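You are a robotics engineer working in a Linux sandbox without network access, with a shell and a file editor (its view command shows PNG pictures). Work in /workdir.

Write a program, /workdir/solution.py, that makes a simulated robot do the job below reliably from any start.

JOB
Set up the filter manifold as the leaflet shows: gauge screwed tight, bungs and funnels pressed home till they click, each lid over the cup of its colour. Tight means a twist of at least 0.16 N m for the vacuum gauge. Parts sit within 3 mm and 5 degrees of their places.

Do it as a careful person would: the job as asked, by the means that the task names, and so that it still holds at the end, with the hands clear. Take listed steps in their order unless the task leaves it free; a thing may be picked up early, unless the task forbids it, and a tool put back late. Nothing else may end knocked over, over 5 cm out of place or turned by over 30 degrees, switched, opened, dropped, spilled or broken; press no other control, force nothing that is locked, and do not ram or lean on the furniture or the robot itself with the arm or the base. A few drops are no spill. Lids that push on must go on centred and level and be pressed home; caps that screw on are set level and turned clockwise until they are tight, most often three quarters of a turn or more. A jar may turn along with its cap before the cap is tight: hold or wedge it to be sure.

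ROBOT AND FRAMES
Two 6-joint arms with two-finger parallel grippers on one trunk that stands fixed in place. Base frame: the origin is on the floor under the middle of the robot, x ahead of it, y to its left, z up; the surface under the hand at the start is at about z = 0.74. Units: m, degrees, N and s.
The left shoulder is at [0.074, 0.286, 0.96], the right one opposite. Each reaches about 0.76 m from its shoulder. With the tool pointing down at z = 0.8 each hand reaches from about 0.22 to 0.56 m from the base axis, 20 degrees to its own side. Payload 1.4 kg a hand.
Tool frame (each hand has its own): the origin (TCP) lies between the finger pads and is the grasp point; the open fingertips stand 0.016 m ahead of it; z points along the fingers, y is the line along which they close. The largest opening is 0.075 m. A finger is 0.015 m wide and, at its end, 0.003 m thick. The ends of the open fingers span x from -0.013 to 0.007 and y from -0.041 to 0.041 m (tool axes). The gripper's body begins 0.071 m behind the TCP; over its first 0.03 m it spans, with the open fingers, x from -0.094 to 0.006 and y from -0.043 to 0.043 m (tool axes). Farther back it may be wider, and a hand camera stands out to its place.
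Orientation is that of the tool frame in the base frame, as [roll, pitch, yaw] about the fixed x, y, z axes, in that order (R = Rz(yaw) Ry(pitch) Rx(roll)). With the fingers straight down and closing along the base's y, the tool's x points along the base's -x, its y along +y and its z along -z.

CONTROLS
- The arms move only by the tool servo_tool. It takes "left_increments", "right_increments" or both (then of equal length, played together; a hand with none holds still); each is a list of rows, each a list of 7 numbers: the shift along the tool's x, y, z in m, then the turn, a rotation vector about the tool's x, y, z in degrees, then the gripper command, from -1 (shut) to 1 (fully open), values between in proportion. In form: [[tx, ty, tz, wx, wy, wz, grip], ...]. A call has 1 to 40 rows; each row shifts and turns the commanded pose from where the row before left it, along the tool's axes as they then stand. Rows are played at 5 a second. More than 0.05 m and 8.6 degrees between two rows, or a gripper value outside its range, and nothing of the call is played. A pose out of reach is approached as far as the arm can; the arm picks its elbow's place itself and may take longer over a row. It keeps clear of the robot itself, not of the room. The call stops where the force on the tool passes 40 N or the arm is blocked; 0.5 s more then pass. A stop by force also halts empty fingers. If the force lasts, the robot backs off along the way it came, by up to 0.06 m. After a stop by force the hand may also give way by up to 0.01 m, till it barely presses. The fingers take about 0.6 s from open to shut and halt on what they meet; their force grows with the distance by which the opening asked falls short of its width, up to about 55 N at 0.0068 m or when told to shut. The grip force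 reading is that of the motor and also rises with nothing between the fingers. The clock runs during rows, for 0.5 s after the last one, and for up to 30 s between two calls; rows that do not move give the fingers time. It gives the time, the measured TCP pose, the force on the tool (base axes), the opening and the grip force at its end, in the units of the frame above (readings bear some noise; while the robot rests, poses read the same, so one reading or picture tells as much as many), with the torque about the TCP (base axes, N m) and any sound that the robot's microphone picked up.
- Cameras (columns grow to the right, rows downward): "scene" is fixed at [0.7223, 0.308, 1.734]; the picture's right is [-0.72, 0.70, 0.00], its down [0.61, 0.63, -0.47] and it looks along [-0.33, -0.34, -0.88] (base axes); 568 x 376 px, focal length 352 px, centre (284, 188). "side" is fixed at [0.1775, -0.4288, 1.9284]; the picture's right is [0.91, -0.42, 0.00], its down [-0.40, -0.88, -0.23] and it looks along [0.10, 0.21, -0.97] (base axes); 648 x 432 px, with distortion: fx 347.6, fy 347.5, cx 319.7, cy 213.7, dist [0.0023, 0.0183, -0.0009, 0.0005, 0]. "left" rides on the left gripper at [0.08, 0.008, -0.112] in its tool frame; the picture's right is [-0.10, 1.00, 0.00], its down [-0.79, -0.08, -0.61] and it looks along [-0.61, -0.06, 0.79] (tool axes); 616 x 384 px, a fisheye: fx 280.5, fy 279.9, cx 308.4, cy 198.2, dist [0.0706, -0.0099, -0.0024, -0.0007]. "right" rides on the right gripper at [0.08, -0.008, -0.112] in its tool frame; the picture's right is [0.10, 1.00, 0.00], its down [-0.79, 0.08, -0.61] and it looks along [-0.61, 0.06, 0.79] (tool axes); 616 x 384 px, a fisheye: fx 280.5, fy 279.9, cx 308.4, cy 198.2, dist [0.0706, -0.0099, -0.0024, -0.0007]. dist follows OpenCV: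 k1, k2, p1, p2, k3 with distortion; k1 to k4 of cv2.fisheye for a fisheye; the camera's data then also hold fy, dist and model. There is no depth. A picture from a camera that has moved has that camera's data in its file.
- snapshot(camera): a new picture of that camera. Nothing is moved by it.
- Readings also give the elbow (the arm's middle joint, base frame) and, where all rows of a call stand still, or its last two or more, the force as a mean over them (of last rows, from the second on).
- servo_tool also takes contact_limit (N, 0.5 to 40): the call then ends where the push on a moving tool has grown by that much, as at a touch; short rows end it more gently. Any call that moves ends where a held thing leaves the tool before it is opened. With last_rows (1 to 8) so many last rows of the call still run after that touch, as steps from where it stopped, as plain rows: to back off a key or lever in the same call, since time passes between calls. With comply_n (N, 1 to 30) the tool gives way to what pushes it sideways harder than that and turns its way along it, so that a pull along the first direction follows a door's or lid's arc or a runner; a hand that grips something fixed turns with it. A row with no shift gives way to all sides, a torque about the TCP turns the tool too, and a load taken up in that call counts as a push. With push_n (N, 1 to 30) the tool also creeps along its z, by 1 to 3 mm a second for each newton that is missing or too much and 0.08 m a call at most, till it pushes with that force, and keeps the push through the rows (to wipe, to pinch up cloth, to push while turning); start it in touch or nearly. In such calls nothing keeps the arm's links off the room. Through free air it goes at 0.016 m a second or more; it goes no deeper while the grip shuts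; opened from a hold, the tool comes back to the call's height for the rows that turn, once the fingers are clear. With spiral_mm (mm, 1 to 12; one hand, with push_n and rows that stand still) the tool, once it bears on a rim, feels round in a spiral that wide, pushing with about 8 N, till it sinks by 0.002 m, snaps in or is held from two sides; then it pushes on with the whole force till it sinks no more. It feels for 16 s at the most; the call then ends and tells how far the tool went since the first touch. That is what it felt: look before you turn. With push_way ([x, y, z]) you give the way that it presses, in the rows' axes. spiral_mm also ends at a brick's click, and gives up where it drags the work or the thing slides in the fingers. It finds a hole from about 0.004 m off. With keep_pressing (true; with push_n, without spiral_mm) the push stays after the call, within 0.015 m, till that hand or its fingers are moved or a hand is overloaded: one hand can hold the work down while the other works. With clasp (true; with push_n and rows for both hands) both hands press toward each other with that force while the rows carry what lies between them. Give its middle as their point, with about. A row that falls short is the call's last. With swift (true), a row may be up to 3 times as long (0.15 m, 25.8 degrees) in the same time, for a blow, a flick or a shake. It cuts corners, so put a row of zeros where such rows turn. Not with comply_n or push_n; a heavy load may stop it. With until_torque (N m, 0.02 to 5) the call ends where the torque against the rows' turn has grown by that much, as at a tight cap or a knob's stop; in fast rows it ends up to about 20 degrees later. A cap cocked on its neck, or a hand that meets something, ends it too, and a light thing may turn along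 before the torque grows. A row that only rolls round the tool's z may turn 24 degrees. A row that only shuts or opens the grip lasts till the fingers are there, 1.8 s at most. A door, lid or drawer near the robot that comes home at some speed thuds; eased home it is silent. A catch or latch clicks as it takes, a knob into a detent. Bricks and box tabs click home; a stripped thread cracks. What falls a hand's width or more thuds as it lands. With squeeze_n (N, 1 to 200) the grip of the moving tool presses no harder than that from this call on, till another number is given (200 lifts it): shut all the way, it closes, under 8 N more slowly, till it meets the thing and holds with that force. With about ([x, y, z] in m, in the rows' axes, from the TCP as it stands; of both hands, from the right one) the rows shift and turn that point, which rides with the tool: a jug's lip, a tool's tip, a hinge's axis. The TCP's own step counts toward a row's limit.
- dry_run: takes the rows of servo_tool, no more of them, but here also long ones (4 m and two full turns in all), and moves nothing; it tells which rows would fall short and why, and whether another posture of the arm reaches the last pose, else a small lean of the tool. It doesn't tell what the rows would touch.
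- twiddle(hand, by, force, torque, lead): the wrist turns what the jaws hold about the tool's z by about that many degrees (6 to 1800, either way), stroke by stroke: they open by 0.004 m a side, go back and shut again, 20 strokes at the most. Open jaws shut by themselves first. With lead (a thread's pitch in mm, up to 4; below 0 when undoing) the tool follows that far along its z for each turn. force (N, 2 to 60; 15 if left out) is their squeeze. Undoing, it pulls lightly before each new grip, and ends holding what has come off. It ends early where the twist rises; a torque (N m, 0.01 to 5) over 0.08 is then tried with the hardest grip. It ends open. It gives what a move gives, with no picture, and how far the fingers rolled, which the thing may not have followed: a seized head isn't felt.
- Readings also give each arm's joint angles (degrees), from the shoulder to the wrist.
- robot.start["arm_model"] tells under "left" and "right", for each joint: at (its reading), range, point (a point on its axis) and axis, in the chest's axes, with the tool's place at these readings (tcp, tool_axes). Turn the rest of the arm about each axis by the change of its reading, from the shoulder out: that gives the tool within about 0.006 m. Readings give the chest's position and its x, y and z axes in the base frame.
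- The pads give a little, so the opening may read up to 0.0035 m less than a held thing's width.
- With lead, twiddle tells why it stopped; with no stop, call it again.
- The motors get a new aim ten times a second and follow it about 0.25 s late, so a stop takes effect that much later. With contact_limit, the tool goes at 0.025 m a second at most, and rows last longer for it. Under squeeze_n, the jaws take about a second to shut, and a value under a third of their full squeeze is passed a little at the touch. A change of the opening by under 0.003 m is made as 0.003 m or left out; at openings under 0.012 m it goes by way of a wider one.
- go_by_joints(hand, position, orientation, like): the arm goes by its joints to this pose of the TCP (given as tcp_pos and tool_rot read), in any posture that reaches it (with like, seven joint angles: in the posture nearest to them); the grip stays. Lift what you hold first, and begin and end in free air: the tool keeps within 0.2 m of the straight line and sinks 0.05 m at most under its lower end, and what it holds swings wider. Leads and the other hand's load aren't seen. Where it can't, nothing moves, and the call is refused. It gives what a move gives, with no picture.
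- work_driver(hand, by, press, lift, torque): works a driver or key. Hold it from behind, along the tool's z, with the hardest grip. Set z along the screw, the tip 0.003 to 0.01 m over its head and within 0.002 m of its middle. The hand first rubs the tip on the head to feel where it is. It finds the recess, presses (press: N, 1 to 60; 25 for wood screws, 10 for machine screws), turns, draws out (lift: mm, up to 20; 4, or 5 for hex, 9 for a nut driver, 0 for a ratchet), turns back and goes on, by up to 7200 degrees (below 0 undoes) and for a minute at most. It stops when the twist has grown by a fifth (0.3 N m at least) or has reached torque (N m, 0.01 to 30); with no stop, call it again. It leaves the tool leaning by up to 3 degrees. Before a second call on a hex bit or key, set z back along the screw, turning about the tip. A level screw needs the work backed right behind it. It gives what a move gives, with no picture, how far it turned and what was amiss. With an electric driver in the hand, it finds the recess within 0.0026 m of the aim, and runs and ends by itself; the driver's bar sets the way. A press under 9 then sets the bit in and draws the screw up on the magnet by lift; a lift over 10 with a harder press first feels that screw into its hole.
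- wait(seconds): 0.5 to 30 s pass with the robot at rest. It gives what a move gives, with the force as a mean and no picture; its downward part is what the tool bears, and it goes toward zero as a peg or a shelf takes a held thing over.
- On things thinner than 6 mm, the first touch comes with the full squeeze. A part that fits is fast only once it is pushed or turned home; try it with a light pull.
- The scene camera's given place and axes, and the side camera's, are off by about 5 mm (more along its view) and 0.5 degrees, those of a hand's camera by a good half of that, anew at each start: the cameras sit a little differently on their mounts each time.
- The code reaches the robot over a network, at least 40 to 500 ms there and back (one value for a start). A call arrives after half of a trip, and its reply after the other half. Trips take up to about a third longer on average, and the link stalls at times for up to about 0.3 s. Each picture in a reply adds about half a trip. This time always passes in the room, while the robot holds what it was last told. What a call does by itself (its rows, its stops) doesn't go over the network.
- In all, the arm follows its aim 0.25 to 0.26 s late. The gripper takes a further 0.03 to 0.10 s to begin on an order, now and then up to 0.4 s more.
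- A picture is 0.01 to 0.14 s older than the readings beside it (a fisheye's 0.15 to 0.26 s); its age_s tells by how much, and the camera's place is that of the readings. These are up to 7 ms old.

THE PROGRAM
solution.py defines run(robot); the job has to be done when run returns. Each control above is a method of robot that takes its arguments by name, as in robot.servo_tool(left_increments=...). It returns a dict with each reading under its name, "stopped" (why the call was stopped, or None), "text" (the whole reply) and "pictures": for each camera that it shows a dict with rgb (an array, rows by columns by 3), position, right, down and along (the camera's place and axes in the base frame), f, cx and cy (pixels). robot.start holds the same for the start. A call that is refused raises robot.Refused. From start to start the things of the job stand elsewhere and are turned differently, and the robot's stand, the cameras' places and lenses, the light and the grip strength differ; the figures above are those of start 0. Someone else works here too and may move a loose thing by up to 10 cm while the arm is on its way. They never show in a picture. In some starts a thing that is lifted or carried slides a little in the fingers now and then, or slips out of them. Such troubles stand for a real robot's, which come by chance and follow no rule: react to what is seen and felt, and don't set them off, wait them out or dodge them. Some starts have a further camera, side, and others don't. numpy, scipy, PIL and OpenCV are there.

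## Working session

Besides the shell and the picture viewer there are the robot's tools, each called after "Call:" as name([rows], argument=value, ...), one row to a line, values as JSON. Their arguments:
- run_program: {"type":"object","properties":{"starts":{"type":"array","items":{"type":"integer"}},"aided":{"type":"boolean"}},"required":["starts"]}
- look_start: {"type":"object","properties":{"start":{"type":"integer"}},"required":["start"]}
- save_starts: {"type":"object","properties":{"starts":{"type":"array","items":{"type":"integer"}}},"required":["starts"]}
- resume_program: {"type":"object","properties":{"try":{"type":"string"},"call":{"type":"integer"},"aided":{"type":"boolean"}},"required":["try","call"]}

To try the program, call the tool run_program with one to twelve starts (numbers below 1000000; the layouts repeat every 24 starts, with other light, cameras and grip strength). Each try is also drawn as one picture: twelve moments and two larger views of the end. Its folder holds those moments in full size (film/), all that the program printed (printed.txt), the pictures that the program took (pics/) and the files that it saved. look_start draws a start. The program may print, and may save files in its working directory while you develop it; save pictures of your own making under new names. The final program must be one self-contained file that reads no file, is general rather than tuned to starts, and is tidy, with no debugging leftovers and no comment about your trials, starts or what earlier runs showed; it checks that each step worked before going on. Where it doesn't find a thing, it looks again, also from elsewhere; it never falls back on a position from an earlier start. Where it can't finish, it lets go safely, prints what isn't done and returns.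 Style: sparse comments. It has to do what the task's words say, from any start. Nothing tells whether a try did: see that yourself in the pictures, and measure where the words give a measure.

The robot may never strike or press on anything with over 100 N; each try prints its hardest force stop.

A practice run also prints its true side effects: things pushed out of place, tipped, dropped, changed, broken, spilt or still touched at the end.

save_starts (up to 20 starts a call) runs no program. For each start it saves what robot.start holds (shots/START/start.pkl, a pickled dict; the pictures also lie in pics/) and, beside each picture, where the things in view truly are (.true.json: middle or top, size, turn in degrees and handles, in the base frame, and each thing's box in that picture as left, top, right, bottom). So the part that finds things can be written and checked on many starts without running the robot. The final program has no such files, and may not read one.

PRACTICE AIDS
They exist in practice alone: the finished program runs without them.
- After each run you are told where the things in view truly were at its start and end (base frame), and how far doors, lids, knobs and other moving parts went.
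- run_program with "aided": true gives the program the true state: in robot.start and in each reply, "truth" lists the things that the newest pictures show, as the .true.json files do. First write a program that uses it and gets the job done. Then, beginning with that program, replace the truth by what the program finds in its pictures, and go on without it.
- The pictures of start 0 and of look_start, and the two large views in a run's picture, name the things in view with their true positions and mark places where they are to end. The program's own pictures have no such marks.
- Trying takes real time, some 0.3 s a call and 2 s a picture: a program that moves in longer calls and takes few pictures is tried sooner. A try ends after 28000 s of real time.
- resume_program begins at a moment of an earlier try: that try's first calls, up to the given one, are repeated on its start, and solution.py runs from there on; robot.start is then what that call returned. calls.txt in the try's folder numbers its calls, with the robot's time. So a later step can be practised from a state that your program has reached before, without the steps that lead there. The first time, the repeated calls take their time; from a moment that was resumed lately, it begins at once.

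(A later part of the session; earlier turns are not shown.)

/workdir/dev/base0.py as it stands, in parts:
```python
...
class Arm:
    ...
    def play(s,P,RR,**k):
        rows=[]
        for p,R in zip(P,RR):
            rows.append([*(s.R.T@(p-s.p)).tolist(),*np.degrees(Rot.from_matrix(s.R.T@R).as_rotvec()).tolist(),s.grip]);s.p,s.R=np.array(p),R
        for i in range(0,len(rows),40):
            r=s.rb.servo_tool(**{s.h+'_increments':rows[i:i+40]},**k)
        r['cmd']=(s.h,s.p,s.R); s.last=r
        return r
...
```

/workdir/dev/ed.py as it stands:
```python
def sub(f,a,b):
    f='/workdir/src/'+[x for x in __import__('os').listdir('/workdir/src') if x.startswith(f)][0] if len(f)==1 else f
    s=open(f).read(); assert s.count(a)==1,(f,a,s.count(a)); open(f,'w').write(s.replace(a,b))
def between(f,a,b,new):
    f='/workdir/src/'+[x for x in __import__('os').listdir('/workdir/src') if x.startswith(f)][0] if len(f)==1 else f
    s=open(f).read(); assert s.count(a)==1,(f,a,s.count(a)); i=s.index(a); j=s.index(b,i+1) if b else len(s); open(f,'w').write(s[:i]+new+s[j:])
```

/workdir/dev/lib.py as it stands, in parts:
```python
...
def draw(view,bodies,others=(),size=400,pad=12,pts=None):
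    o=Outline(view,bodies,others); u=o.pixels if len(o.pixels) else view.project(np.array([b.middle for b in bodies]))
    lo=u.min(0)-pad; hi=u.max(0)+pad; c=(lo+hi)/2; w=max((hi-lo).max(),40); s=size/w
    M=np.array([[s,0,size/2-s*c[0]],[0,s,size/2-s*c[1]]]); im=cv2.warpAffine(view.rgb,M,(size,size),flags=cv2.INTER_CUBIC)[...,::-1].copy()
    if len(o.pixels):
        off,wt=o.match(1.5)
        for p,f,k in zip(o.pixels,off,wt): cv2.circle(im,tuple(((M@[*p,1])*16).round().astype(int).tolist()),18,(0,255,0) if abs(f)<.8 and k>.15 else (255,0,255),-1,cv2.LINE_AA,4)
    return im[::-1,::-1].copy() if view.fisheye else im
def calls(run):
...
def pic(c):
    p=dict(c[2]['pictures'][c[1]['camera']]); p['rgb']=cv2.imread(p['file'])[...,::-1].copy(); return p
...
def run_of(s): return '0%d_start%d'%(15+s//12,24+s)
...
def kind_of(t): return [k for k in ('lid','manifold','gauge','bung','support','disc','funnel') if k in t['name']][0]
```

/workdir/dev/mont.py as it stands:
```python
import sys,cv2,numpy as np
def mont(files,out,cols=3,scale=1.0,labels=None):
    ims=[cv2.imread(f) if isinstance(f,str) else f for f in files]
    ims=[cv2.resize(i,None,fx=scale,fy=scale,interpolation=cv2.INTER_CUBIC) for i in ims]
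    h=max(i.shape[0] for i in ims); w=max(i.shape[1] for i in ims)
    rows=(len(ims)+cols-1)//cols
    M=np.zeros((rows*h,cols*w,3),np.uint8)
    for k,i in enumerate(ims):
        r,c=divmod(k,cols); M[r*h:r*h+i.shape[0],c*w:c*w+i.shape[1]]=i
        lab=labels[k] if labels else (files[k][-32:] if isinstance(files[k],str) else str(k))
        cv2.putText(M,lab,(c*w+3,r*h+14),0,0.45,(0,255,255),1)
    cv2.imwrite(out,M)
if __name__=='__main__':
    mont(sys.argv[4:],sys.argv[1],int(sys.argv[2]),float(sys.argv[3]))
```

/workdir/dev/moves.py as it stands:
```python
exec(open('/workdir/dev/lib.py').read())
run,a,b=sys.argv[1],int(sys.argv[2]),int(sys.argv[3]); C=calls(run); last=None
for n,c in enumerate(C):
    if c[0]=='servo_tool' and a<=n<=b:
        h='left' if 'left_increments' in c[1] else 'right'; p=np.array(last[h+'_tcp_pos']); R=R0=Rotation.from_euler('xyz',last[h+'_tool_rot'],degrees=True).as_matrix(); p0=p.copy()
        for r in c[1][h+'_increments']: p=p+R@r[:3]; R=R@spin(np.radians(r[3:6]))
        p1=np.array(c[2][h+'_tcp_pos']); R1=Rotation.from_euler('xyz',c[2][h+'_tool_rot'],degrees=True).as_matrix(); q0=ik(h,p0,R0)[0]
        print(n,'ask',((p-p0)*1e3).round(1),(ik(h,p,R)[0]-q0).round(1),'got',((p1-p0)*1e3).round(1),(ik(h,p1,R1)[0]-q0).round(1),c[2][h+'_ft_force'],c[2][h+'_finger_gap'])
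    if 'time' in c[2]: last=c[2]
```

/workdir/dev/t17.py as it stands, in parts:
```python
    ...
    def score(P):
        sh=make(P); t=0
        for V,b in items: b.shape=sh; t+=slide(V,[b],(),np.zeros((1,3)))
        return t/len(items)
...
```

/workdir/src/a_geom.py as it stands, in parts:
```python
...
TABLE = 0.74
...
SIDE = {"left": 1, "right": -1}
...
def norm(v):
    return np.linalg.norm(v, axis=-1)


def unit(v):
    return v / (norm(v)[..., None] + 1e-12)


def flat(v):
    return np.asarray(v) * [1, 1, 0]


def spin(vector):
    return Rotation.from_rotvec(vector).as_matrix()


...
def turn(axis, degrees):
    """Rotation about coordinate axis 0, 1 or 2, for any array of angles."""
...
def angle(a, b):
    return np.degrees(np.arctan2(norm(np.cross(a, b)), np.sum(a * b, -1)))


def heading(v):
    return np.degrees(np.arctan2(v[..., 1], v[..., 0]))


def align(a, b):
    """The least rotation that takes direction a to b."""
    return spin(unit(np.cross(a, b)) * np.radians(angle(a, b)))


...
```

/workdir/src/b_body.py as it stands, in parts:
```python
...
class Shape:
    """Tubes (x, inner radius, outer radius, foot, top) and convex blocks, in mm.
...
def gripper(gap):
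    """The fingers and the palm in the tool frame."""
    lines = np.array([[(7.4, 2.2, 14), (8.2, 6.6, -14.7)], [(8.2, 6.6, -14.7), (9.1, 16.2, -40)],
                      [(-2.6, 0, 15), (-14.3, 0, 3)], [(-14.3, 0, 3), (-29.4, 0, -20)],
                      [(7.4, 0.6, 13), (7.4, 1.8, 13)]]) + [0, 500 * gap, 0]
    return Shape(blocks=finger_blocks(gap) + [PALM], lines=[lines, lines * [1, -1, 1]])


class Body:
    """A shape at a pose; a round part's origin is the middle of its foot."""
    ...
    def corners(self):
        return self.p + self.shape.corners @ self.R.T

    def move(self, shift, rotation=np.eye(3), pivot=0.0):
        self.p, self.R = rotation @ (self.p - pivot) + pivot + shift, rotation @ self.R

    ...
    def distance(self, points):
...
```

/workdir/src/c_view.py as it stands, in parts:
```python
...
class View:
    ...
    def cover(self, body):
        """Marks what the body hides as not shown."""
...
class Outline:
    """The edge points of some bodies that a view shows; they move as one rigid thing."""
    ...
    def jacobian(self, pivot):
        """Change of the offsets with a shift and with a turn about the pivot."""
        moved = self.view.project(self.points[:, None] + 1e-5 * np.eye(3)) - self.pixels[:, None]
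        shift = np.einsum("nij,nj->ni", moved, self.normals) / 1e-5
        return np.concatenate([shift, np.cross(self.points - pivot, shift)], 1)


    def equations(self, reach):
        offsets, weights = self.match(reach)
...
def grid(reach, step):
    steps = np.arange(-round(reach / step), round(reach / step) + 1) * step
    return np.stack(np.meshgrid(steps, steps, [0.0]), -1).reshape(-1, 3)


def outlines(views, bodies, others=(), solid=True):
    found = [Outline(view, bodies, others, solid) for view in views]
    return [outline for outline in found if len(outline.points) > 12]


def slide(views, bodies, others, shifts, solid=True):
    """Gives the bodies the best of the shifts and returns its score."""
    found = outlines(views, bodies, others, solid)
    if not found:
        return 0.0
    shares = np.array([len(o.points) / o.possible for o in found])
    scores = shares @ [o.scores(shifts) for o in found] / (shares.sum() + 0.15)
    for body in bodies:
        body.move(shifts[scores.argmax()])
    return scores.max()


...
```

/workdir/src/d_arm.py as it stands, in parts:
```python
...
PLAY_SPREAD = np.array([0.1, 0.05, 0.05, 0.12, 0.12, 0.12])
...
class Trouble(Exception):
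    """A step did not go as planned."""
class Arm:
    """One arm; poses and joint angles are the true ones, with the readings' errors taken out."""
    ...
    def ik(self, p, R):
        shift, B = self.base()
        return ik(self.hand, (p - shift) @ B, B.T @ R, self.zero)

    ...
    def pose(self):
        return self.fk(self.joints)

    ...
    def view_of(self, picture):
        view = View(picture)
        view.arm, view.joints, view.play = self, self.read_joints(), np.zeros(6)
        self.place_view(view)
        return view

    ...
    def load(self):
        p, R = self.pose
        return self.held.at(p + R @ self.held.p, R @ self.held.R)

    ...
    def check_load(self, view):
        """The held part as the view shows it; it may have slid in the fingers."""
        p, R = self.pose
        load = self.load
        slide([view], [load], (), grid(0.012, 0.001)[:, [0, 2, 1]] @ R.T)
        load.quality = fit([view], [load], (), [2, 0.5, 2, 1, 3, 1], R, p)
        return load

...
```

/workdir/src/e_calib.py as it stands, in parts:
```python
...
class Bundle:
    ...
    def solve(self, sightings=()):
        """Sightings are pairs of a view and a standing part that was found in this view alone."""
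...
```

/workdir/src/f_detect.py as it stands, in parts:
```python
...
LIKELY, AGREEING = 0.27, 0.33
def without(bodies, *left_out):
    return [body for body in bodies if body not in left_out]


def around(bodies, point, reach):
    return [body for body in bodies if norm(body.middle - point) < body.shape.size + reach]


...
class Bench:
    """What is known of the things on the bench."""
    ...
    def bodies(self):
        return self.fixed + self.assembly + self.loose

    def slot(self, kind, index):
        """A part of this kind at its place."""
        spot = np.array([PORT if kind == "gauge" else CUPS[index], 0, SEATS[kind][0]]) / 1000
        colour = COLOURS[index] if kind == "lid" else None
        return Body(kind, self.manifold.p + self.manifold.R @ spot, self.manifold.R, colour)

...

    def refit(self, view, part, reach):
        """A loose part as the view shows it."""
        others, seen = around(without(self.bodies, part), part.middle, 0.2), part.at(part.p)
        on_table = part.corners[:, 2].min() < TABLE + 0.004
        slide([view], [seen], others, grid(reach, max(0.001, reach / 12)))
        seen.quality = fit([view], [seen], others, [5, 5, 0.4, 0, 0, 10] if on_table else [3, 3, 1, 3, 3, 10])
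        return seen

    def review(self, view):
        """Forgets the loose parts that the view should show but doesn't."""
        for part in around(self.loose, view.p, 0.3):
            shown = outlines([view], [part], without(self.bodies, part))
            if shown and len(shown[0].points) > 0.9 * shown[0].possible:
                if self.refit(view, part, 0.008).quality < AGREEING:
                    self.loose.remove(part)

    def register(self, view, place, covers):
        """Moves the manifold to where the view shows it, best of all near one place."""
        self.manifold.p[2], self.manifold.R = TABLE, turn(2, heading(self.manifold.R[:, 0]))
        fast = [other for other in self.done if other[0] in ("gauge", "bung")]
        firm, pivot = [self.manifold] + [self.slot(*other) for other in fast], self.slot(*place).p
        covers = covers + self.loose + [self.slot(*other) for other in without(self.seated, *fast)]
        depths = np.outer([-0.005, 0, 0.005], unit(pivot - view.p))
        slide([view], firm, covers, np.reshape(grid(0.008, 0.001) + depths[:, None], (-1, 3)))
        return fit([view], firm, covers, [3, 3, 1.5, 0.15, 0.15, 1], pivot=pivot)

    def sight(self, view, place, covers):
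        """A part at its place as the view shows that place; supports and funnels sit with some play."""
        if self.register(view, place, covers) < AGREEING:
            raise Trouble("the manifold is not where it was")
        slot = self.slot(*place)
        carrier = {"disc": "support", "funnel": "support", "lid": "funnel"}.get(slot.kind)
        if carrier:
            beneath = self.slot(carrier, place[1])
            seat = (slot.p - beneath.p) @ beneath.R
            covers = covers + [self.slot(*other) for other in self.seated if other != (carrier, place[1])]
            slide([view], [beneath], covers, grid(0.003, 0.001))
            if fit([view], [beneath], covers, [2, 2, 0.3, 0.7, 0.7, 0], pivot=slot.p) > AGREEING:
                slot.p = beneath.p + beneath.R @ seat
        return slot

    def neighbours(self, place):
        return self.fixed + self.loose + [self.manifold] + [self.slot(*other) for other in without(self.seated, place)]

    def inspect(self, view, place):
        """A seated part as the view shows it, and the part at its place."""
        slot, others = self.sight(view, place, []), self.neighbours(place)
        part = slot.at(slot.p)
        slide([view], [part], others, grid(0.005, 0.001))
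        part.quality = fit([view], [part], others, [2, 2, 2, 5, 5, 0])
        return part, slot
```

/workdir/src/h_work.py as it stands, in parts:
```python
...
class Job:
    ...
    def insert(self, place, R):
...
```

```bash
cd /workdir; cat > dev/replay.py <<'E'
from lib import *
cv2.setNumThreads(1)
def mm(x): return ' '.join('%5.1f'%(1e3*k) for k in np.ravel(x))
class Replay:
    def __init__(s,run):
        s.run=run; s.C=calls(run); d=f'/workdir/runs/{run}/'; s.looks=[]; f=open(d+'looks.pkl','rb')
        while True:
            try: s.looks.append(pickle.load(f))
            except EOFError: break
        it=iter([c for c in s.C if c[0]=='snapshot'])
        rb=type('R',(),dict(start=s.C[0][2],snapshot=lambda s,camera:{'pictures':{camera:pic(next(it))}}))()
        s.arms={h:Arm(rb,h) for h in SIDE}
        for a,k in zip(s.arms.values(),pickle.load(open(d+'cal.pkl','rb'))): a.errors,a.mount,a.white=k
        F,s.area=pickle.load(open(d+'fixed.pkl','rb')); s.fixed=[]
        for kind,p,R,sh in F: S=Shape.__new__(Shape); S.__dict__=sh; s.fixed.append(Body(kind,p,R,shape=S))
        s.home=s.looks[0]['manifold'] if s.looks else None
    def at(s,L,home=True):
        if isinstance(L,int): L=[l for l in s.looks if l['n']==L][0]
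        a=s.arms[L['hand']]; a.reply=next(c[2] for c in s.C[L['n']::-1] if c[0]!='snapshot'); a.held=L['held'] and Body(*L['held'])
        w=a.view_of(pic(s.C[L['n']])); w.cover(Body('hand',*a.pose,shape=gripper(a.gap)))
        B=Bench.__new__(Bench); B.fixed,B.area=s.fixed,s.area; B.manifold=Body(*(s.home if home else L['manifold'])); B.loose=[Body(*b) for b in L['loose']]; B.seated,B.done=list(L['seated']),list(L['done'])
        s.truth=s.C[L['n']][2].get('truth') or []
        s.tm=next((t for c in s.C[L['n']::-1] for t in c[2].get('truth') or [] if 'manifold' in t['name']),None)
        return a,w,B
    def tr(s,kind,p):
        t=min((t for t in s.truth if kind_of(t)==kind),key=lambda t:norm(t['centre']-p),default=None)
        return t if t and norm(t['centre']-p)<.05 else None
    def true_slot(s,B,place):
        M=B.manifold; return s.tm['centre']+turn(2,s.tm['yaw'])@((B.slot(*place).middle-M.middle)@M.R)
E
python - <<'E'
import sys; sys.path.insert(0,'dev')
from ed import *
between('c','def slide(views',None,'''def agreement(views, bodies, others, shifts, solid=True):
    """How well the bodies lie on edges after each of the shifts."""
    found = outlines(views, bodies, others, solid)
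    shares = np.array([len(o.points) / o.possible for o in found])
    return shares @ np.reshape([o.scores(shifts) for o in found], (-1, len(shifts))) / (shares.sum() + 0.15)


def slide(views, bodies, others, shifts, solid=True):
    """Gives the bodies the best of the shifts and returns its score."""
    scores = agreement(views, bodies, others, shifts, solid)
    for body in bodies:
        body.move(shifts[np.argmax(scores - 1e-6 * norm(shifts))])
    return scores.max()


def fit(views, bodies, others, spread, frame=np.eye(3), pivot=None, solid=True, shifts=None):
    """Moves the bodies as one onto their edges and returns the share of edge points that agree.

    The spread tells how far they may be off: mm along the frame's axes, then degrees about them.
    """
    basis = np.kron(np.eye(2), frame) * np.multiply(spread, np.repeat([0.001, np.radians(1)], 3))
    pivot, start, quality = bodies[0].middle if pivot is None else pivot, bodies[0].p, 0.0
    if shifts is not None:
        slide(views, bodies, others, shifts, solid)
    pivot, total = pivot + bodies[0].p - start, np.linalg.pinv(basis)[:, :3] @ (bodies[0].p - start)
    for reach in (3, 3, 2, 1.5, 1.5):
        found = outlines(views, bodies, others, solid)
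        if not found:
            return 0.0
        offsets, weights = (np.concatenate(a) for a in zip(*(o.equations(reach) for o in found)))
        J = np.concatenate([o.jacobian(pivot) for o in found]) @ basis
        step = np.linalg.solve((J.T * weights) @ J + np.eye(6), (J.T * weights) @ offsets - total)
        total += step
        shift, rotation = (basis @ step).reshape(2, 3)
        for body in bodies:
            body.move(shift, spin(rotation), pivot)
        pivot = pivot + shift
        quality = np.mean((np.abs(offsets) < 0.9) & (weights > 0.12))
    return quality


def across(view, point, reach, depths=(-0.005, 0, 0.005)):
    """Shifts that carry a point across the picture, with little change of its height."""
    ray = unit(point - view.p)
    plane = grid(reach, max(0.001, reach / 13)) @ align(Z, -ray * [1, 1, 4]).T
    return np.reshape(plane + np.outer(depths, ray)[:, None], (-1, 3))
''')
sub('c','''pivot, shift)], 1)


    def equations''','''pivot, shift)], 1)

    def equations''')
E
cat > dev/t31.py <<'E'
# refit variants at pick: quality and consistency
from replay import *
import collections
res=collections.defaultdict(list)
for run in sys.argv[1:]:
    P=Replay(run)
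    for L in P.looks:
        if L['by']!='close_on' or L['task'][2] is None: continue
        a,w,B=P.at(L); kind=L['task'][1]; part=min((b for b in B.loose if b.kind==kind),key=lambda b:norm(b.middle-L['task'][2]))
        t=P.tr(kind,part.middle)
        if not t or norm(t['centre']-part.middle)>.02: continue
        part.move(flat(L['task'][2]-part.middle)+(TABLE-part.corners[:,2].min())*Z)
        oth=around(without(B.bodies,part),part.middle,.2); out=[]
        for name,sp,sh in (('old',.4,grid(.015,.00125)),('a3',3,across(w,part.middle,.013)),('a.5',.5,across(w,part.middle,.013)),('b.5',.5,across(w,part.middle,.013,[0]))):
            b=part.at(part.p); q=fit([w],[b],oth,[5,5,sp,0,0,10],shifts=sh); e=(b.middle-t['centre'])@turn(2,heading(b.p-w.p)); res[kind,name].append([q,*e*1e3]); out.append('%s q %.2f %s'%(name,q,mm(e)))
        if res[kind,'a3'][-1][0]<.45: print(run,L['n'],kind,' | '.join(out))
for k in sorted(res): r=np.array(res[k]); print(k,len(r),'q',np.percentile(r[:,0],[0,10,50]).round(2),'mean',r[:,1:].mean(0).round(1),'sd',r[:,1:].std(0).round(1))
E
cd dev; export OMP_NUM_THREADS=1 OPENBLAS_NUM_THREADS=1; time python t31.py 021_start{3,8,13,16}
```

```text
021_start8 386 disc old q 0.69  12.4   4.5  -0.1 | a3 q 0.42   8.3   3.8   2.9 | a.5 q 0.42   9.4   4.0   0.0 | b.5 q 0.69  12.4   4.5  -0.1
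021_start13 302 support old q 0.12  25.6  -1.5   9.1 | a3 q 0.17  -2.1   1.9   0.1 | a.5 q 0.23 -15.5   0.3   8.5 | b.5 q 0.20 -15.5   0.4   8.5
021_start13 336 support old q 0.19 -16.0  -1.7   8.9 | a3 q 0.20 -12.3   1.4   5.8 | a.5 q 0.16 -15.5   1.9   8.7 | b.5 q 0.21 -16.1  -1.8   8.9
021_start16 314 disc old q 0.54   2.4   4.0   0.2 | a3 q 0.41  -1.5   3.7   5.0 | a.5 q 0.37  -0.1   4.0  -0.2 | b.5 q 0.53   2.3   4.0   0.2
021_start16 330 disc old q 0.54   2.1  -2.5   0.1 | a3 q 0.35  -1.7  -2.7   1.7 | a.5 q 0.40  -0.6  -2.6   0.1 | b.5 q 0.56   1.9  -2.6   0.1
021_start16 338 disc old q 0.41  -0.5  -0.6   0.1 | a3 q 0.40  -0.8  -0.7   0.4 | a.5 q 0.40  -0.5  -0.6   0.1 | b.5 q 0.40  -0.5  -0.6   0.1
021_start16 354 disc old q 0.59  -3.2  -2.1   0.0 | a3 q 0.42  -6.7  -1.5   1.5 | a.5 q 0.49  -6.3  -1.7  -0.1 | b.5 q 0.57  -3.2  -2.1   0.1
('bung', 'a.5') 37 q [0.75 0.79 0.86] mean [2.5 1.1 0.1] sd [5.7 4.9 0.5]
('bung', 'a3') 37 q [0.76 0.8  0.88] mean [2.4 1.1 0.3] sd [5.9 4.9 1.1]
('bung', 'b.5') 37 q [0.75 0.79 0.86] mean [2.5 1.1 0.1] sd [5.7 4.9 0.5]
('bung', 'old') 37 q [0.71 0.79 0.85] mean [2.5 1.1 0.1] sd [5.7 4.9 0.4]
('disc', 'a.5') 28 q [0.25 0.4  0.58] mean [ 3.4  2.3 -0.1] sd [6.3 3.4 0.2]
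('disc', 'a3') 28 q [0.35 0.42 0.59] mean [3.2 2.2 0.5] sd [6.3 3.3 2. ]
('disc', 'b.5') 28 q [0.22 0.5  0.59] mean [ 3.8  2.3 -0.1] sd [6.3 3.4 0.2]
('disc', 'old') 28 q [0.38 0.43 0.59] mean [ 3.6  2.3 -0.1] sd [6.1 3.4 0.1]
('funnel', 'a.5') 37 q [0.41 0.51 0.67] mean [2.  4.2 0.7] sd [7.1 8.9 0.6]
('funnel', 'a3') 37 q [0.55 0.61 0.74] mean [1.4 4.1 2.4] sd [6.7 8.9 1.4]
('funnel', 'b.5') 37 q [0.31 0.46 0.66] mean [2.1 4.2 0.4] sd [7.1 9.  0.4]
('funnel', 'old') 37 q [0.43 0.48 0.64] mean [2.4 4.2 0.2] sd [7.1 9.  0.4]
('lid', 'a.5') 9 q [0.65 0.68 0.73] mean [-2.   0.1 -0.2] sd [0.3 1.9 0.2]
('lid', 'a3') 9 q [0.65 0.7  0.73] mean [-1.8  0.1 -0.4] sd [0.3 1.9 0.4]
('lid', 'b.5') 9 q [0.65 0.68 0.73] mean [-2.   0.1 -0.2] sd [0.3 1.9 0.2]
('lid', 'old') 9 q [0.65 0.68 0.72] mean [-2.   0.1 -0.2] sd [0.4 1.9 0.2]
('support', 'a.5') 49 q [0.16 0.36 0.57] mean [1.8 1.4 0.1] sd [7.2 3.3 2.3]
('support', 'a3') 49 q [0.17 0.54 0.62] mean [2.2 1.4 0. ] sd [5.4 3.4 3. ]
('support', 'b.5') 49 q [0.2  0.35 0.57] mean [1.4 1.2 0.2] sd [7.8 3.4 2.1]
('support', 'old') 49 q [0.12 0.21 0.55] mean [2.  1.3 0.5] sd [8.2 3.7 1.8]
real	0m32.042s
user	0m29.693s
sys	0m2.198s
```

```bash
cd /workdir; python - <<'E'
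import sys; sys.path.insert(0,'dev')
from ed import *
between('c','def across(view',None,'''def across(view, point, reach, depth=0.005):
    """Shifts that carry a point across the picture with little change of its height, at three depths."""
    ray = unit(point - view.p)
    plane = grid(reach, max(0.001, reach / 13)) @ align(Z, -ray * [1, 1, 4]).T
    return np.reshape(plane + np.outer(np.unique([-depth, 0, depth]), ray)[:, None], (-1, 3))
''')
between('f','    def refit(self','    def review','''    def refit(self, view, part, reach):
        """A loose part as the view shows it; a disc's ragged outline does not tell its distance."""
        others, seen = around(without(self.bodies, part), part.middle, 0.2), part.at(part.p)
        tilt = 0 if part.corners[:, 2].min() < TABLE + 0.01 else 3
        height, depth = (0.5, 0) if part.kind == "disc" else (3, 0.005)
        seen.quality = fit([view], [seen], others, [5, 5, height, tilt, tilt, 10],
                           shifts=across(view, part.middle, reach, depth))
        return seen

''')
between('f','    def register(self','    def neighbours','''    def sight(self, view, place, covers):
        """A part at its place, as the view shows the manifold and what sits on it."""
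        slot, manifold = self.slot(*place), self.manifold.at(self.manifold.p)
        parts = {other: self.slot(*other) for other in without(self.seated, place)}
        covers = covers + self.loose + [slot] * (place in self.seated)
        whole = [manifold, *parts.values()]
        quality = fit([view], whole, covers, [3, 3, 2, 0.15, 0.15, 0.7], pivot=slot.p,
                      shifts=across(view, slot.p, 0.016, 0.006))
        if quality < AGREEING:
            raise Trouble("the manifold is not where it was")
        slot.move(manifold.p - self.manifold.p, manifold.R @ self.manifold.R.T, self.manifold.p)
        if quality > 0.6 and len(Outline(view, [manifold], covers + whole[1:]).points) > 100:
            self.manifold = manifold.at(flat(manifold.p) + TABLE * Z, turn(2, heading(manifold.R[:, 0])))
        # Supports sit in their bungs with some play.
        stack = [parts[other] for other in parts if other[1] == place[1] and other[0] in ("support", "funnel")]
        if stack:
            seat = (slot.p - stack[0].p) @ stack[0].R
            if fit([view], stack, covers + without(whole, *stack), [1, 1, 0.3, 0.7, 0.7, 0], pivot=slot.p) > AGREEING:
                slot.p = stack[0].p + stack[0].R @ seat
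        slot.quality = quality
        return slot

''')
sub('f','''        slide([view], [part], others, grid(0.005, 0.001))
        part.quality = fit([view], [part], others, [2, 2, 2, 5, 5, 0])''','''        part.quality = fit([view], [part], others, [2, 2, 2, 5, 5, 0], shifts=across(view, part.middle, 0.008, 0))''')
sub('d','''        slide([view], [load], (), grid(0.012, 0.001)[:, [0, 2, 1]] @ R.T)
        load.quality = fit([view], [load], (), [2, 0.5, 2, 1, 3, 1], R, p)''','''        shifts = grid(0.012, 0.001)[:, [0, 2, 1]] @ R.T
        load.quality = fit([view], [load], (), [2, 0.5, 2, 1, 3, 1], R, p, shifts=shifts)''')
E
cat > dev/t32.py <<'E'
# sight + load errors
from replay import *
import collections
res=collections.defaultdict(list); V='-v' in sys.argv
for run in [a for a in sys.argv[1:] if a[0]!='-']:
    P=Replay(run)
    for L in P.looks:
        if L['by']!='insert': continue
        a,w,B=P.at(L); kind,place=L['task'][1],L['task'][3]; t=P.tr(kind,a.load.middle)
        if not t: continue
        b=a.check_load(w)
        try: s=B.sight(w,place,[b])
        except Trouble: print(run,L['n'],'FAIL'); continue
        F=turn(2,heading(b.p-w.p)); Y_=turn(2,heading(B.manifold.R[:,0])-P.tm['yaw'])
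        e=(Y_@(t['centre']-P.true_slot(B,place))-(b.middle-s.middle))@F; e0=e+(b.middle-a.load.middle)@F
        res[kind].append([b.quality,s.quality,*e*1e3,*e0*1e3])
        if V or norm(e)>.004 and kind!='disc': print(run,L['n'],kind,'pitch %.0f q %.2f %.2f'%(angle(a.pose[1][:,2],-Z),b.quality,s.quality),mm(e),'| shift',mm(s.p-P.at(L)[2].slot(*place).p))
for k in res: r=np.array(res[k]); print(k,len(r),'q',r[:,0].min().round(2),np.percentile(r[:,1],[0,50]).round(2),'seen',np.median(r[:,2:5],0).round(1),r[:,2:5].std(0).round(1),'held',np.median(r[:,5:],0).round(1),r[:,5:].std(0).round(1))
E
cd dev; export OMP_NUM_THREADS=1 OPENBLAS_NUM_THREADS=1; time python t32.py 021_start{3,8,13,16}
```

```text
021_start3 130 bung pitch 7 q 0.71 0.73  -2.8  -0.3   3.3 | shift   0.5   1.1   0.8
021_start3 265 support pitch 12 q 0.68 0.76  -1.0  -2.6   5.2 | shift   2.6   2.3   4.7
021_start8 127 bung pitch 7 q 0.65 0.82  -4.2  -2.2  -0.8 | shift   1.7   6.5   0.7
021_start8 325 support pitch 7 q 0.44 0.74   3.2  -0.5  -2.5 | shift  -0.2  -0.1   0.8
021_start8 327 support pitch 7 q 0.53 0.72   3.8  -0.3  -2.9 | shift  -0.6   0.5   0.2
021_start16 423 funnel pitch 67 q 0.88 0.59   3.7  -1.4  -5.3 | shift   2.2   0.6   0.1
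021_start16 425 funnel pitch 68 q 0.87 0.39   6.5  -1.9   0.9 | shift   3.5  -1.7   6.9
bung 24 q 0.59 [0.72 0.83] seen [-1.4  0.1  1.8] [1.3 0.8 1. ] held [-1.2  0.1  1.2] [0.9 0.8 1.1]
support 20 q 0.43 [0.61 0.81] seen [ 0.3 -0.3  0.9] [1.8 0.7 1.5] held [ 0.5 -0.3  2.2] [4.7 0.8 2.2]
disc 18 q 0.3 [0.56 0.67] seen [-0.1 -0.5  0.8] [2.1 0.5 1.4] held [-0.7 -0.3  1.3] [1.5 0.5 0.8]
funnel 21 q 0.3 [0.39 0.55] seen [ 0.6  0.1 -0.6] [1.6 0.7 1.2] held [-0.4  0.3 -0.4] [1.5 0.7 1.9]
lid 6 q 0.65 [0.66 0.71] seen [-1.2  0.1  1.4] [0.4 0.5 0.5] held [-1.6  0.   1.2] [0.7 0.5 0.7]
real	0m19.983s
user	0m19.170s
sys	0m0.748s
```

```bash
cd /workdir/dev; cat > t33.py <<'E'
from replay import *
ims=[];labs=[]
for spec in sys.argv[1:]:
    run,ns=spec.split(':'); P=Replay(run)
    for n in map(int,ns.split(',')):
        L=[l for l in P.looks if l['n']==n][0]; a,w,B=P.at(L); kind=L['task'][1]; part=min((b for b in B.loose if b.kind==kind),key=lambda b:norm(b.middle-L['task'][2]))
        t=P.tr(kind,part.middle); b=B.refit(w,part,.015); print(n,t and (t['centre'],t['tilt'],t['yaw']),mm(part.middle),'->',mm(b.middle-part.middle),'hd %.0f %.0f q %.2f'%(heading(part.axis),heading(b.axis),b.quality))
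        ims.append(draw(w,[b],size=300,pad=25)); labs.append(str(n))
mont(ims,'../view/a.png',4,1,labs)
E
python t33.py 021_start13:207,313,328,336 021_start3:279 021_start8:241,510,524
```

```text
207 ([0.508, -0.797, 0.768], 0, -46.0) 512.1 -793.2 767.3 ->   0.3  -2.9  -2.8 hd 0 0 q 0.54
313 ([0.504, -0.785, 0.759], 58, -69.0) 502.1 -786.1 759.3 ->   6.6   2.3  -3.7 hd -25 -27 q 0.63
328 ([0.504, -0.785, 0.759], 58, -69.0) 496.5 -778.3 759.1 ->   7.0  -3.1  -3.4 hd -29 -28 q 0.52
336 ([0.504, -0.785, 0.759], 58, -69.0) 497.3 -779.8 768.0 ->  -2.4   3.4  -3.1 hd 0 0 q 0.23
279 ([0.646, -0.61, 0.745], 0, 139.0) 645.4 -611.3 745.0 ->  14.5  -0.3   0.5 hd 0 0 q 0.41
241 ([0.633, -0.568, 0.768], 0, 173.0) 646.9 -569.7 768.6 ->   1.9   0.6   7.2 hd 0 0 q 0.48
510 ([0.538, 0.321, 0.768], 90, 169.0) 551.6 320.4 767.7 ->  -3.0  14.0   6.3 hd -11 -10 q 0.70
524 ([0.538, 0.321, 0.768], 90, 169.0) 550.6 336.0 768.7 ->  -0.5  -4.0   1.1 hd -9 -10 q 0.65
```

View /workdir/view/a.png

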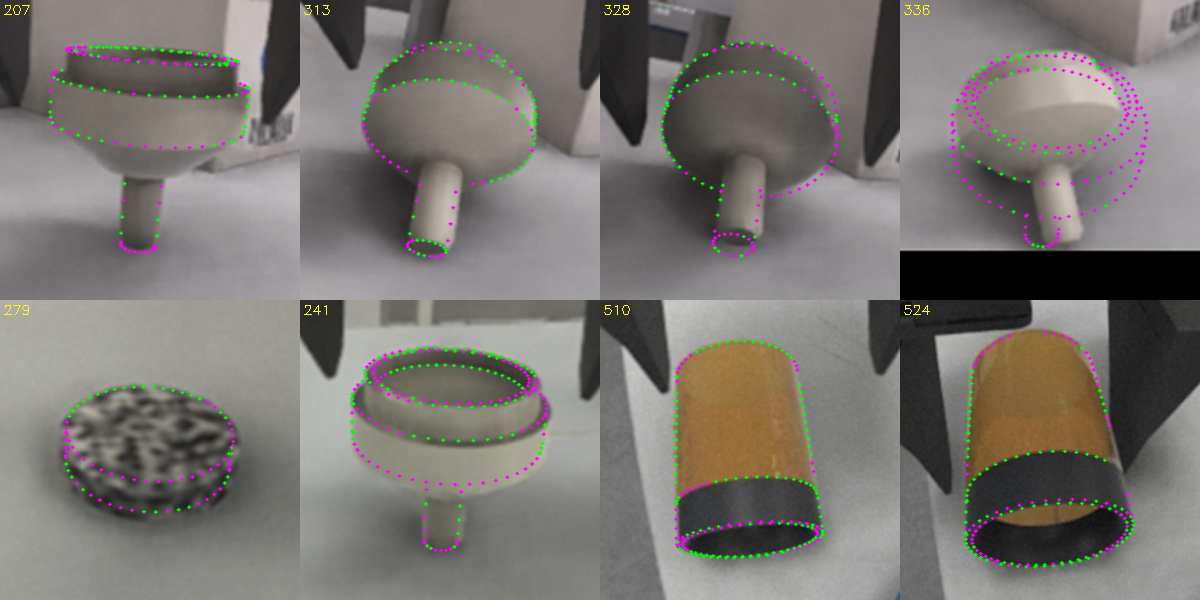

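```bash
cd /workdir/dev; cat > t34.py <<'E'
from lib import *
A=[]
for s in range(24):
    C=calls(run_of(s)); K,plays,marks=pickle.load(open(f'/workdir/dev/cal/{s}.pkl','rb')); prev={}; D=[]; mv=[]
    for c in C[3:]:
        if c[0]=='servo_tool':
            h='left' if 'left_increments' in c[1] else 'right'; r=c[2]; R=Rotation.from_euler('xyz',r[h+'_tool_rot'],degrees=True).as_matrix(); p=np.array(r[h+'_tcp_pos']); q=ik(h,p,R)[0]; d=q-prev.get(h,q); prev[h]=q
        elif c[0]=='snapshot':
            D.append(d); mv.append((c[2]['pictures'][h]['position']-p)@R*[1,SIDE[h],1])
            if len(D)==21: break
    S=np.sign(D); Pl=np.array(plays)*PLAY_SPREAD
    b=(S*Pl).mean(0); A.append(b); print(s,'slope',b.round(2),'sd',Pl.std(0).round(2),'drift',(np.std(mv,0)*1e3).round(2)) if s<8 else 0
print(np.mean(A,0))
E
python t34.py; python moves.py 021_start8 508 526 | cut -c1-170
```

```text
0 slope [ 0.02 -0.01  0.    0.    0.   -0.01] sd [0.12 0.02 0.02 0.09 0.09 0.07] drift [0.23 0.59 0.39]
1 slope [ 0.02 -0.    0.    0.01 -0.02 -0.02] sd [0.07 0.03 0.01 0.06 0.1  0.06] drift [0.15 0.55 0.56]
2 slope [-0.01 -0.    0.    0.01 -0.01 -0.03] sd [0.07 0.02 0.01 0.06 0.06 0.07] drift [0.19 0.48 0.44]
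3 slope [-0.   -0.01  0.    0.02 -0.   -0.02] sd [0.06 0.02 0.01 0.06 0.05 0.06] drift [0.18 0.6  0.49]
4 slope [ 0.01 -0.01  0.   -0.   -0.01 -0.03] sd [0.06 0.02 0.02 0.08 0.06 0.05] drift [0.15 0.53 0.39]
5 slope [-0.   -0.01  0.    0.   -0.03 -0.02] sd [0.07 0.02 0.01 0.04 0.06 0.06] drift [0.14 0.41 0.4 ]
6 slope [ 0.02 -0.   -0.    0.01 -0.03  0.  ] sd [0.09 0.03 0.03 0.12 0.08 0.08] drift [0.23 0.46 0.46]
7 slope [ 0.01 -0.01  0.    0.03 -0.01 -0.03] sd [0.07 0.02 0.01 0.06 0.07 0.04] drift [0.21 0.52 0.46]
[ 0.0017 -0.0059  0.0018  0.0117 -0.0106 -0.0189]
508 ask [-194.3 -378.3   49.6] [-74.9 -44.7  47.9 -11.6   1.9   2.6] got [-193.2 -378.7   51.3] [-74.6 -44.2  47.  -11.    2.3   3.1] [2.1, -1.4, 1.4] 0.0688
509 ask [ 304.8 -186.6 -186.1] [ 51.7  73.4 -68.9   7.1  10.5  -8.7] got [ 305.6 -187.3 -184.2] [ 51.7  73.2 -69.    7.   10.3  -8.6] [0.6, -0.1, 0.9] 0.0688
511 ask [0. 0. 0.] [0. 0. 0. 0. 0. 0.] got [-0.4  0.3 -0.4] [ 0.  -0.1  0.3 -0.1  0.1  0. ] [-5.8, 0.3, 1.4] 0.0749
512 ask [ -2.1 -14.2  67.5] [ 1.7 -8.7  1.   3.1  0.4  1.7] got [ -2.4 -13.2  63.4] [ 1.7 -8.   0.7  3.2  0.5  1.5] [1.1, 0.5, -1.9] 0.0749
513 ask [  1.2  29.1 -64.6] [-3.5  8.  -0.3 -3.4 -0.3 -1.8] got [  1.7  28.7 -61.1] [-3.4  7.   0.9 -4.  -0.3 -1.4] [-7.0, 0.7, -0.4] 0.0698
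515 ask [  2.2   6.2 -46.2] [-0.7  5.3  0.2 -4.1 -0.2 -1. ] got [  2.2   6.  -46.1] [-0.7  5.5 -0.3 -3.8 -0.1 -1.2] [-6.7, 0.8, 0.2] 0.0698
517 ask [ -0.6   8.  -24.1] [-1.   0.4  4.6 -5.2 -0.1 -0.5] got [ -0.3   7.2 -22.1] [-0.8  0.7  3.6 -4.4  0.  -0.5] [8.1, -1.6, 4.9] 0.0698
518 ask [-0.2  0.8 -2. ] [-0.1 -0.2  0.8 -0.7 -0.1  0.1] got [-0.1  0.3 -0.9] [-0.1  0.2 -0.2  0.1 -0.3  0.1] [-2.6, -0.6, 5.1] 0.0698
519 ask [-0.2  0.5 -1.3] [ 0.  -0.4  1.1 -0.9  0.2 -0. ] got [ 0.1 -0.6 -0.4] [ 0.  -0.2  0.4 -0.3 -0.2 -0.1] [7.0, -2.2, 8.2] 0.0698
520 ask [-0.2  0.9 -1.1] [ 0.  -0.2  0.7 -0.5  0.4  0.1] got [-0.2 -1.5 -1.3] [ 0.  -1.4  2.9 -2.1 -0.4  0.1] [6.4, -2.8, 8.9] 0.0698
521 ask [-0.1  2.  -0.2] [ 0.   1.2 -2.1  1.4  0.8  0.1] got [-0.4  1.6  0.5] [-0.2  1.1 -2.2  1.6  0.2  0.2] [-5.8, -1.0, 8.2] 0.0698
522 ask [ 0.2  0.9 -0.6] [ 0.1 -0.   0.2 -0.3  0.6 -0.2] got [ 0.1 -0.5 -0.1] [ 0.2 -0.1  0.3 -0.2  0.3 -0. ] [5.2, -2.4, 11.4] 0.0698
523 ask [ 0.1  1.2 -0.5] [-0.   0.1 -0.1 -0.   0.3 -0.1] got [ 0.1  0.  -0.1] [ 0.   0.  -0.  -0.   0.1  0. ] [5.9, -1.9, 11.7] 0.0698
525 ask [0. 0. 0.] [0. 0. 0. 0. 0. 0.] got [-1.  -1.4 -0.9] [ 0.1  0.6 -0.8  0.7 -0.1  0.1] [3.4, -4.0, 11.5] 0.0536
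```

```bash
cd /workdir/dev; cat > see.py <<'E'
from lib import *
ims=[];labs=[]
for spec in sys.argv[3:]:
    run,ns=spec.split(':'); C=calls(run)
    for n in map(int,ns.split(',')):
        while C[n][0]!='snapshot': n+=1
        ims.append(pic(C[n])['rgb'][::-1,::-1,::-1].copy()); labs.append(str(n))
mont(ims,'../view/a.png',int(sys.argv[1]),float(sys.argv[2]),labs)
E
python see.py 2 1 021_start8:510,516,524,526
```

```text
(no output)
```

View /workdir/view/a.png

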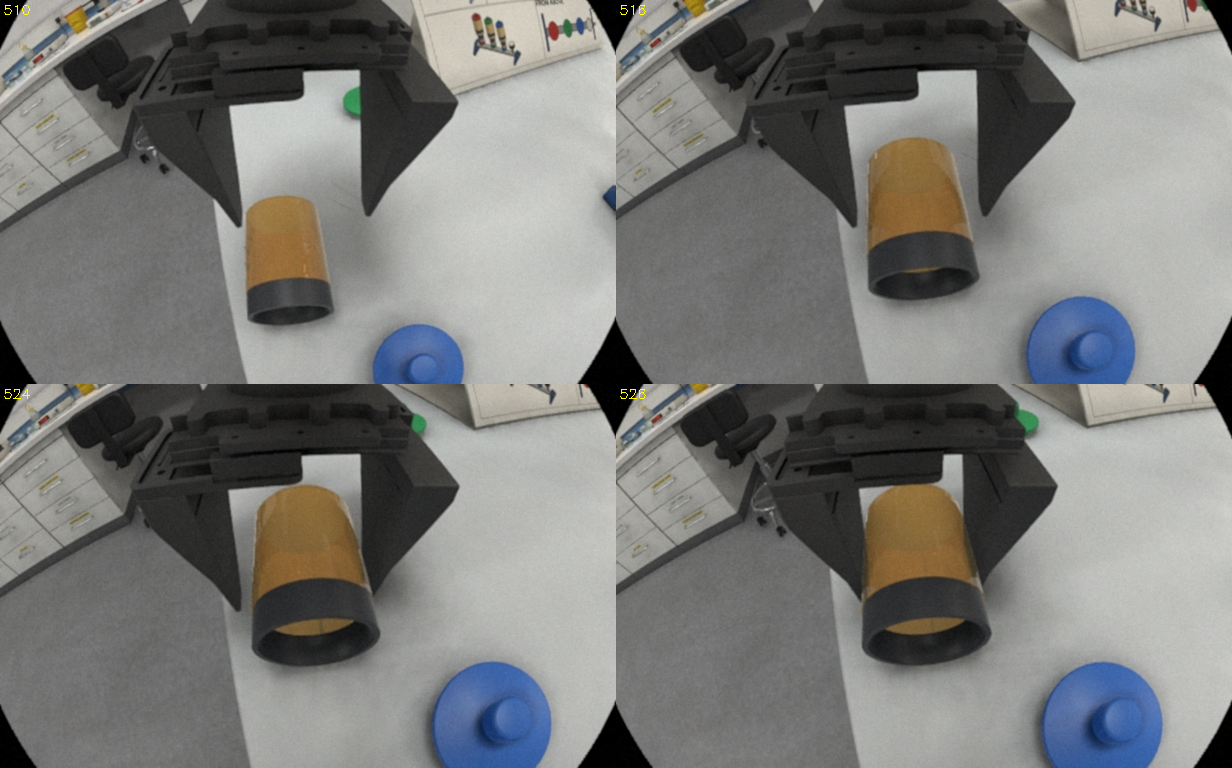

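```bash
cd /workdir/dev; cat > t35.py <<'E'
from replay import *
ims=[];labs=[]
for run in sys.argv[1:]:
    P=Replay(run)
    for L in P.looks:
        if L['by']!='close_on' or L['task'][1]!='disc' or L['task'][2] is None: continue
        a,w,B=P.at(L); kind=L['task'][1]; part=min((b for b in B.loose if b.kind==kind),key=lambda b:norm(b.middle-L['task'][2]))
        oth=around(without(B.bodies,part),part.middle,.2); out=[]; ray=unit(part.middle-w.p); bs=[]
        for d in (-.008,0,.008):
            b=part.at(part.p); b.quality=fit([w],[b],oth,[5,5,3,0,0,0],shifts=across(w,part.middle,.013,0)+d*ray); e=(b.middle-flat(L['task'][2])-.745*Z)@turn(2,heading(b.p-w.p)); out.append('q %.2f s %.2f %s'%(b.quality,slide([w],[b],oth,np.zeros((1,3))),mm(e[::2]))); bs.append(b)
        print(run[4:],L['n'],'%2.0f'%angle(ray,-Z),' | '.join(out))
        if a.pose[0][2]<.77: ims.append(draw(w,[max(bs,key=lambda b:b.quality)],size=240,pad=12)); labs.append(str(L['n']))
mont(ims,'../view/a.png',5,1,labs)
E
python t35.py 021_start{3,8,16}
```

```text
start3 279 52 q 0.57 s 0.42   4.8   6.1 | q 0.57 s 0.42   5.0   6.0 | q 0.36 s 0.29  12.1  -0.9
start3 287 52 q 0.44 s 0.42  -5.3   2.5 | q 0.60 s 0.43   0.9  -0.8 | q 0.60 s 0.43   0.9  -0.9
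start3 289 65 q 0.68 s 0.45  -0.4   0.2 | q 0.67 s 0.45  -0.3   0.1 | q 0.65 s 0.45  -0.2   0.1
start3 292 74 q 0.56 s 0.42  -3.1   0.5 | q 0.60 s 0.44  -2.2   0.2 | q 0.59 s 0.44  -2.0   0.1
start3 311 35 q 0.71 s 0.44   0.5   0.3 | q 0.71 s 0.44   0.5   0.2 | q 0.68 s 0.43   0.7  -0.0
start3 313 44 q 0.51 s 0.32  -6.2   4.3 | q 0.64 s 0.39   1.0  -0.3 | q 0.67 s 0.39   1.0  -0.3
start3 315 51 q 0.43 s 0.28  -5.3   3.5 | q 0.59 s 0.37   0.9  -0.1 | q 0.58 s 0.37   0.9  -0.1
start3 332 39 q 0.41 s 0.41  -6.6   3.5 | q 0.64 s 0.47   0.4  -0.8 | q 0.64 s 0.47   0.3  -0.8
start3 334 49 q 0.40 s 0.40  -4.9   2.1 | q 0.68 s 0.48   1.1  -1.4 | q 0.68 s 0.48   1.1  -1.4
start3 337 57 q 0.37 s 0.29  -7.6   3.5 | q 0.57 s 0.39   0.8  -0.8 | q 0.58 s 0.39   0.8  -0.8
start8 339 27 q 0.57 s 0.52  -3.8   1.9 | q 0.69 s 0.50  -0.3  -0.9 | q 0.65 s 0.49   0.3  -1.9
start8 341 33 q 0.47 s 0.45  -5.6   4.7 | q 0.61 s 0.46   0.7  -1.7 | q 0.61 s 0.46   0.8  -1.8
start8 343 39 q 0.51 s 0.34  -5.5   4.2 | q 0.55 s 0.41   1.0  -1.6 | q 0.55 s 0.41   1.0  -1.6
start8 364 27 q 0.43 s 0.43  -3.3   0.5 | q 0.80 s 0.44  -0.0  -0.1 | q 0.44 s 0.41  -2.4  -2.1
start8 366 34 q 0.48 s 0.38  -5.6   2.8 | q 0.62 s 0.41   0.3  -0.9 | q 0.64 s 0.42   0.4  -1.0
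start8 369 39 q 0.29 s 0.28  -7.1   4.3 | q 0.53 s 0.36   0.4  -0.9 | q 0.50 s 0.36   0.5  -1.0
start8 386 27 q 0.42 s 0.45  -4.3   3.3 | q 0.74 s 0.45   0.8  -1.8 | q 0.75 s 0.45   0.8  -1.9
start8 388 34 q 0.33 s 0.43  -5.6   4.4 | q 0.66 s 0.43   1.2  -1.8 | q 0.65 s 0.43   1.3  -1.9
start8 390 39 q 0.33 s 0.31  -6.6   5.7 | q 0.62 s 0.39   1.4  -1.6 | q 0.51 s 0.38   1.9  -2.2
start16 304 18 q 0.54 s 0.41   5.7   3.6 | q 0.56 s 0.40   5.2   2.9 | q 0.51 s 0.38   5.3   0.8
start16 306 22 q 0.44 s 0.42   3.7   3.8 | q 0.51 s 0.40   3.5   2.8 | q 0.47 s 0.38   4.2  -0.9
start16 314 26 q 0.42 s 0.34  -0.3   5.1 | q 0.57 s 0.35   3.3   1.0 | q 0.46 s 0.33   1.9  -2.6
start16 330 30 q 0.44 s 0.34  -0.3   2.0 | q 0.60 s 0.34   2.8   1.8 | q 0.44 s 0.32   0.7  -1.7
start16 332 37 q 0.53 s 0.31   2.1   1.0 | q 0.53 s 0.31   2.1   1.0 | q 0.40 s 0.27   3.7  -2.0
start16 338 44 q 0.34 s 0.22  -4.8   4.6 | q 0.42 s 0.25   1.0   0.4 | q 0.36 s 0.23   6.2  -3.8
start16 354 26 q 0.39 s 0.35  -3.0   3.3 | q 0.57 s 0.35   0.6   0.9 | q 0.53 s 0.33  -1.7  -1.4
start16 356 32 q 0.41 s 0.35  -3.3   2.0 | q 0.61 s 0.35   1.3  -0.8 | q 0.54 s 0.33  -2.0  -1.9
start16 358 38 q 0.35 s 0.28  -7.0   7.2 | q 0.54 s 0.32   1.9  -1.0 | q 0.51 s 0.32   1.9  -1.1
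```

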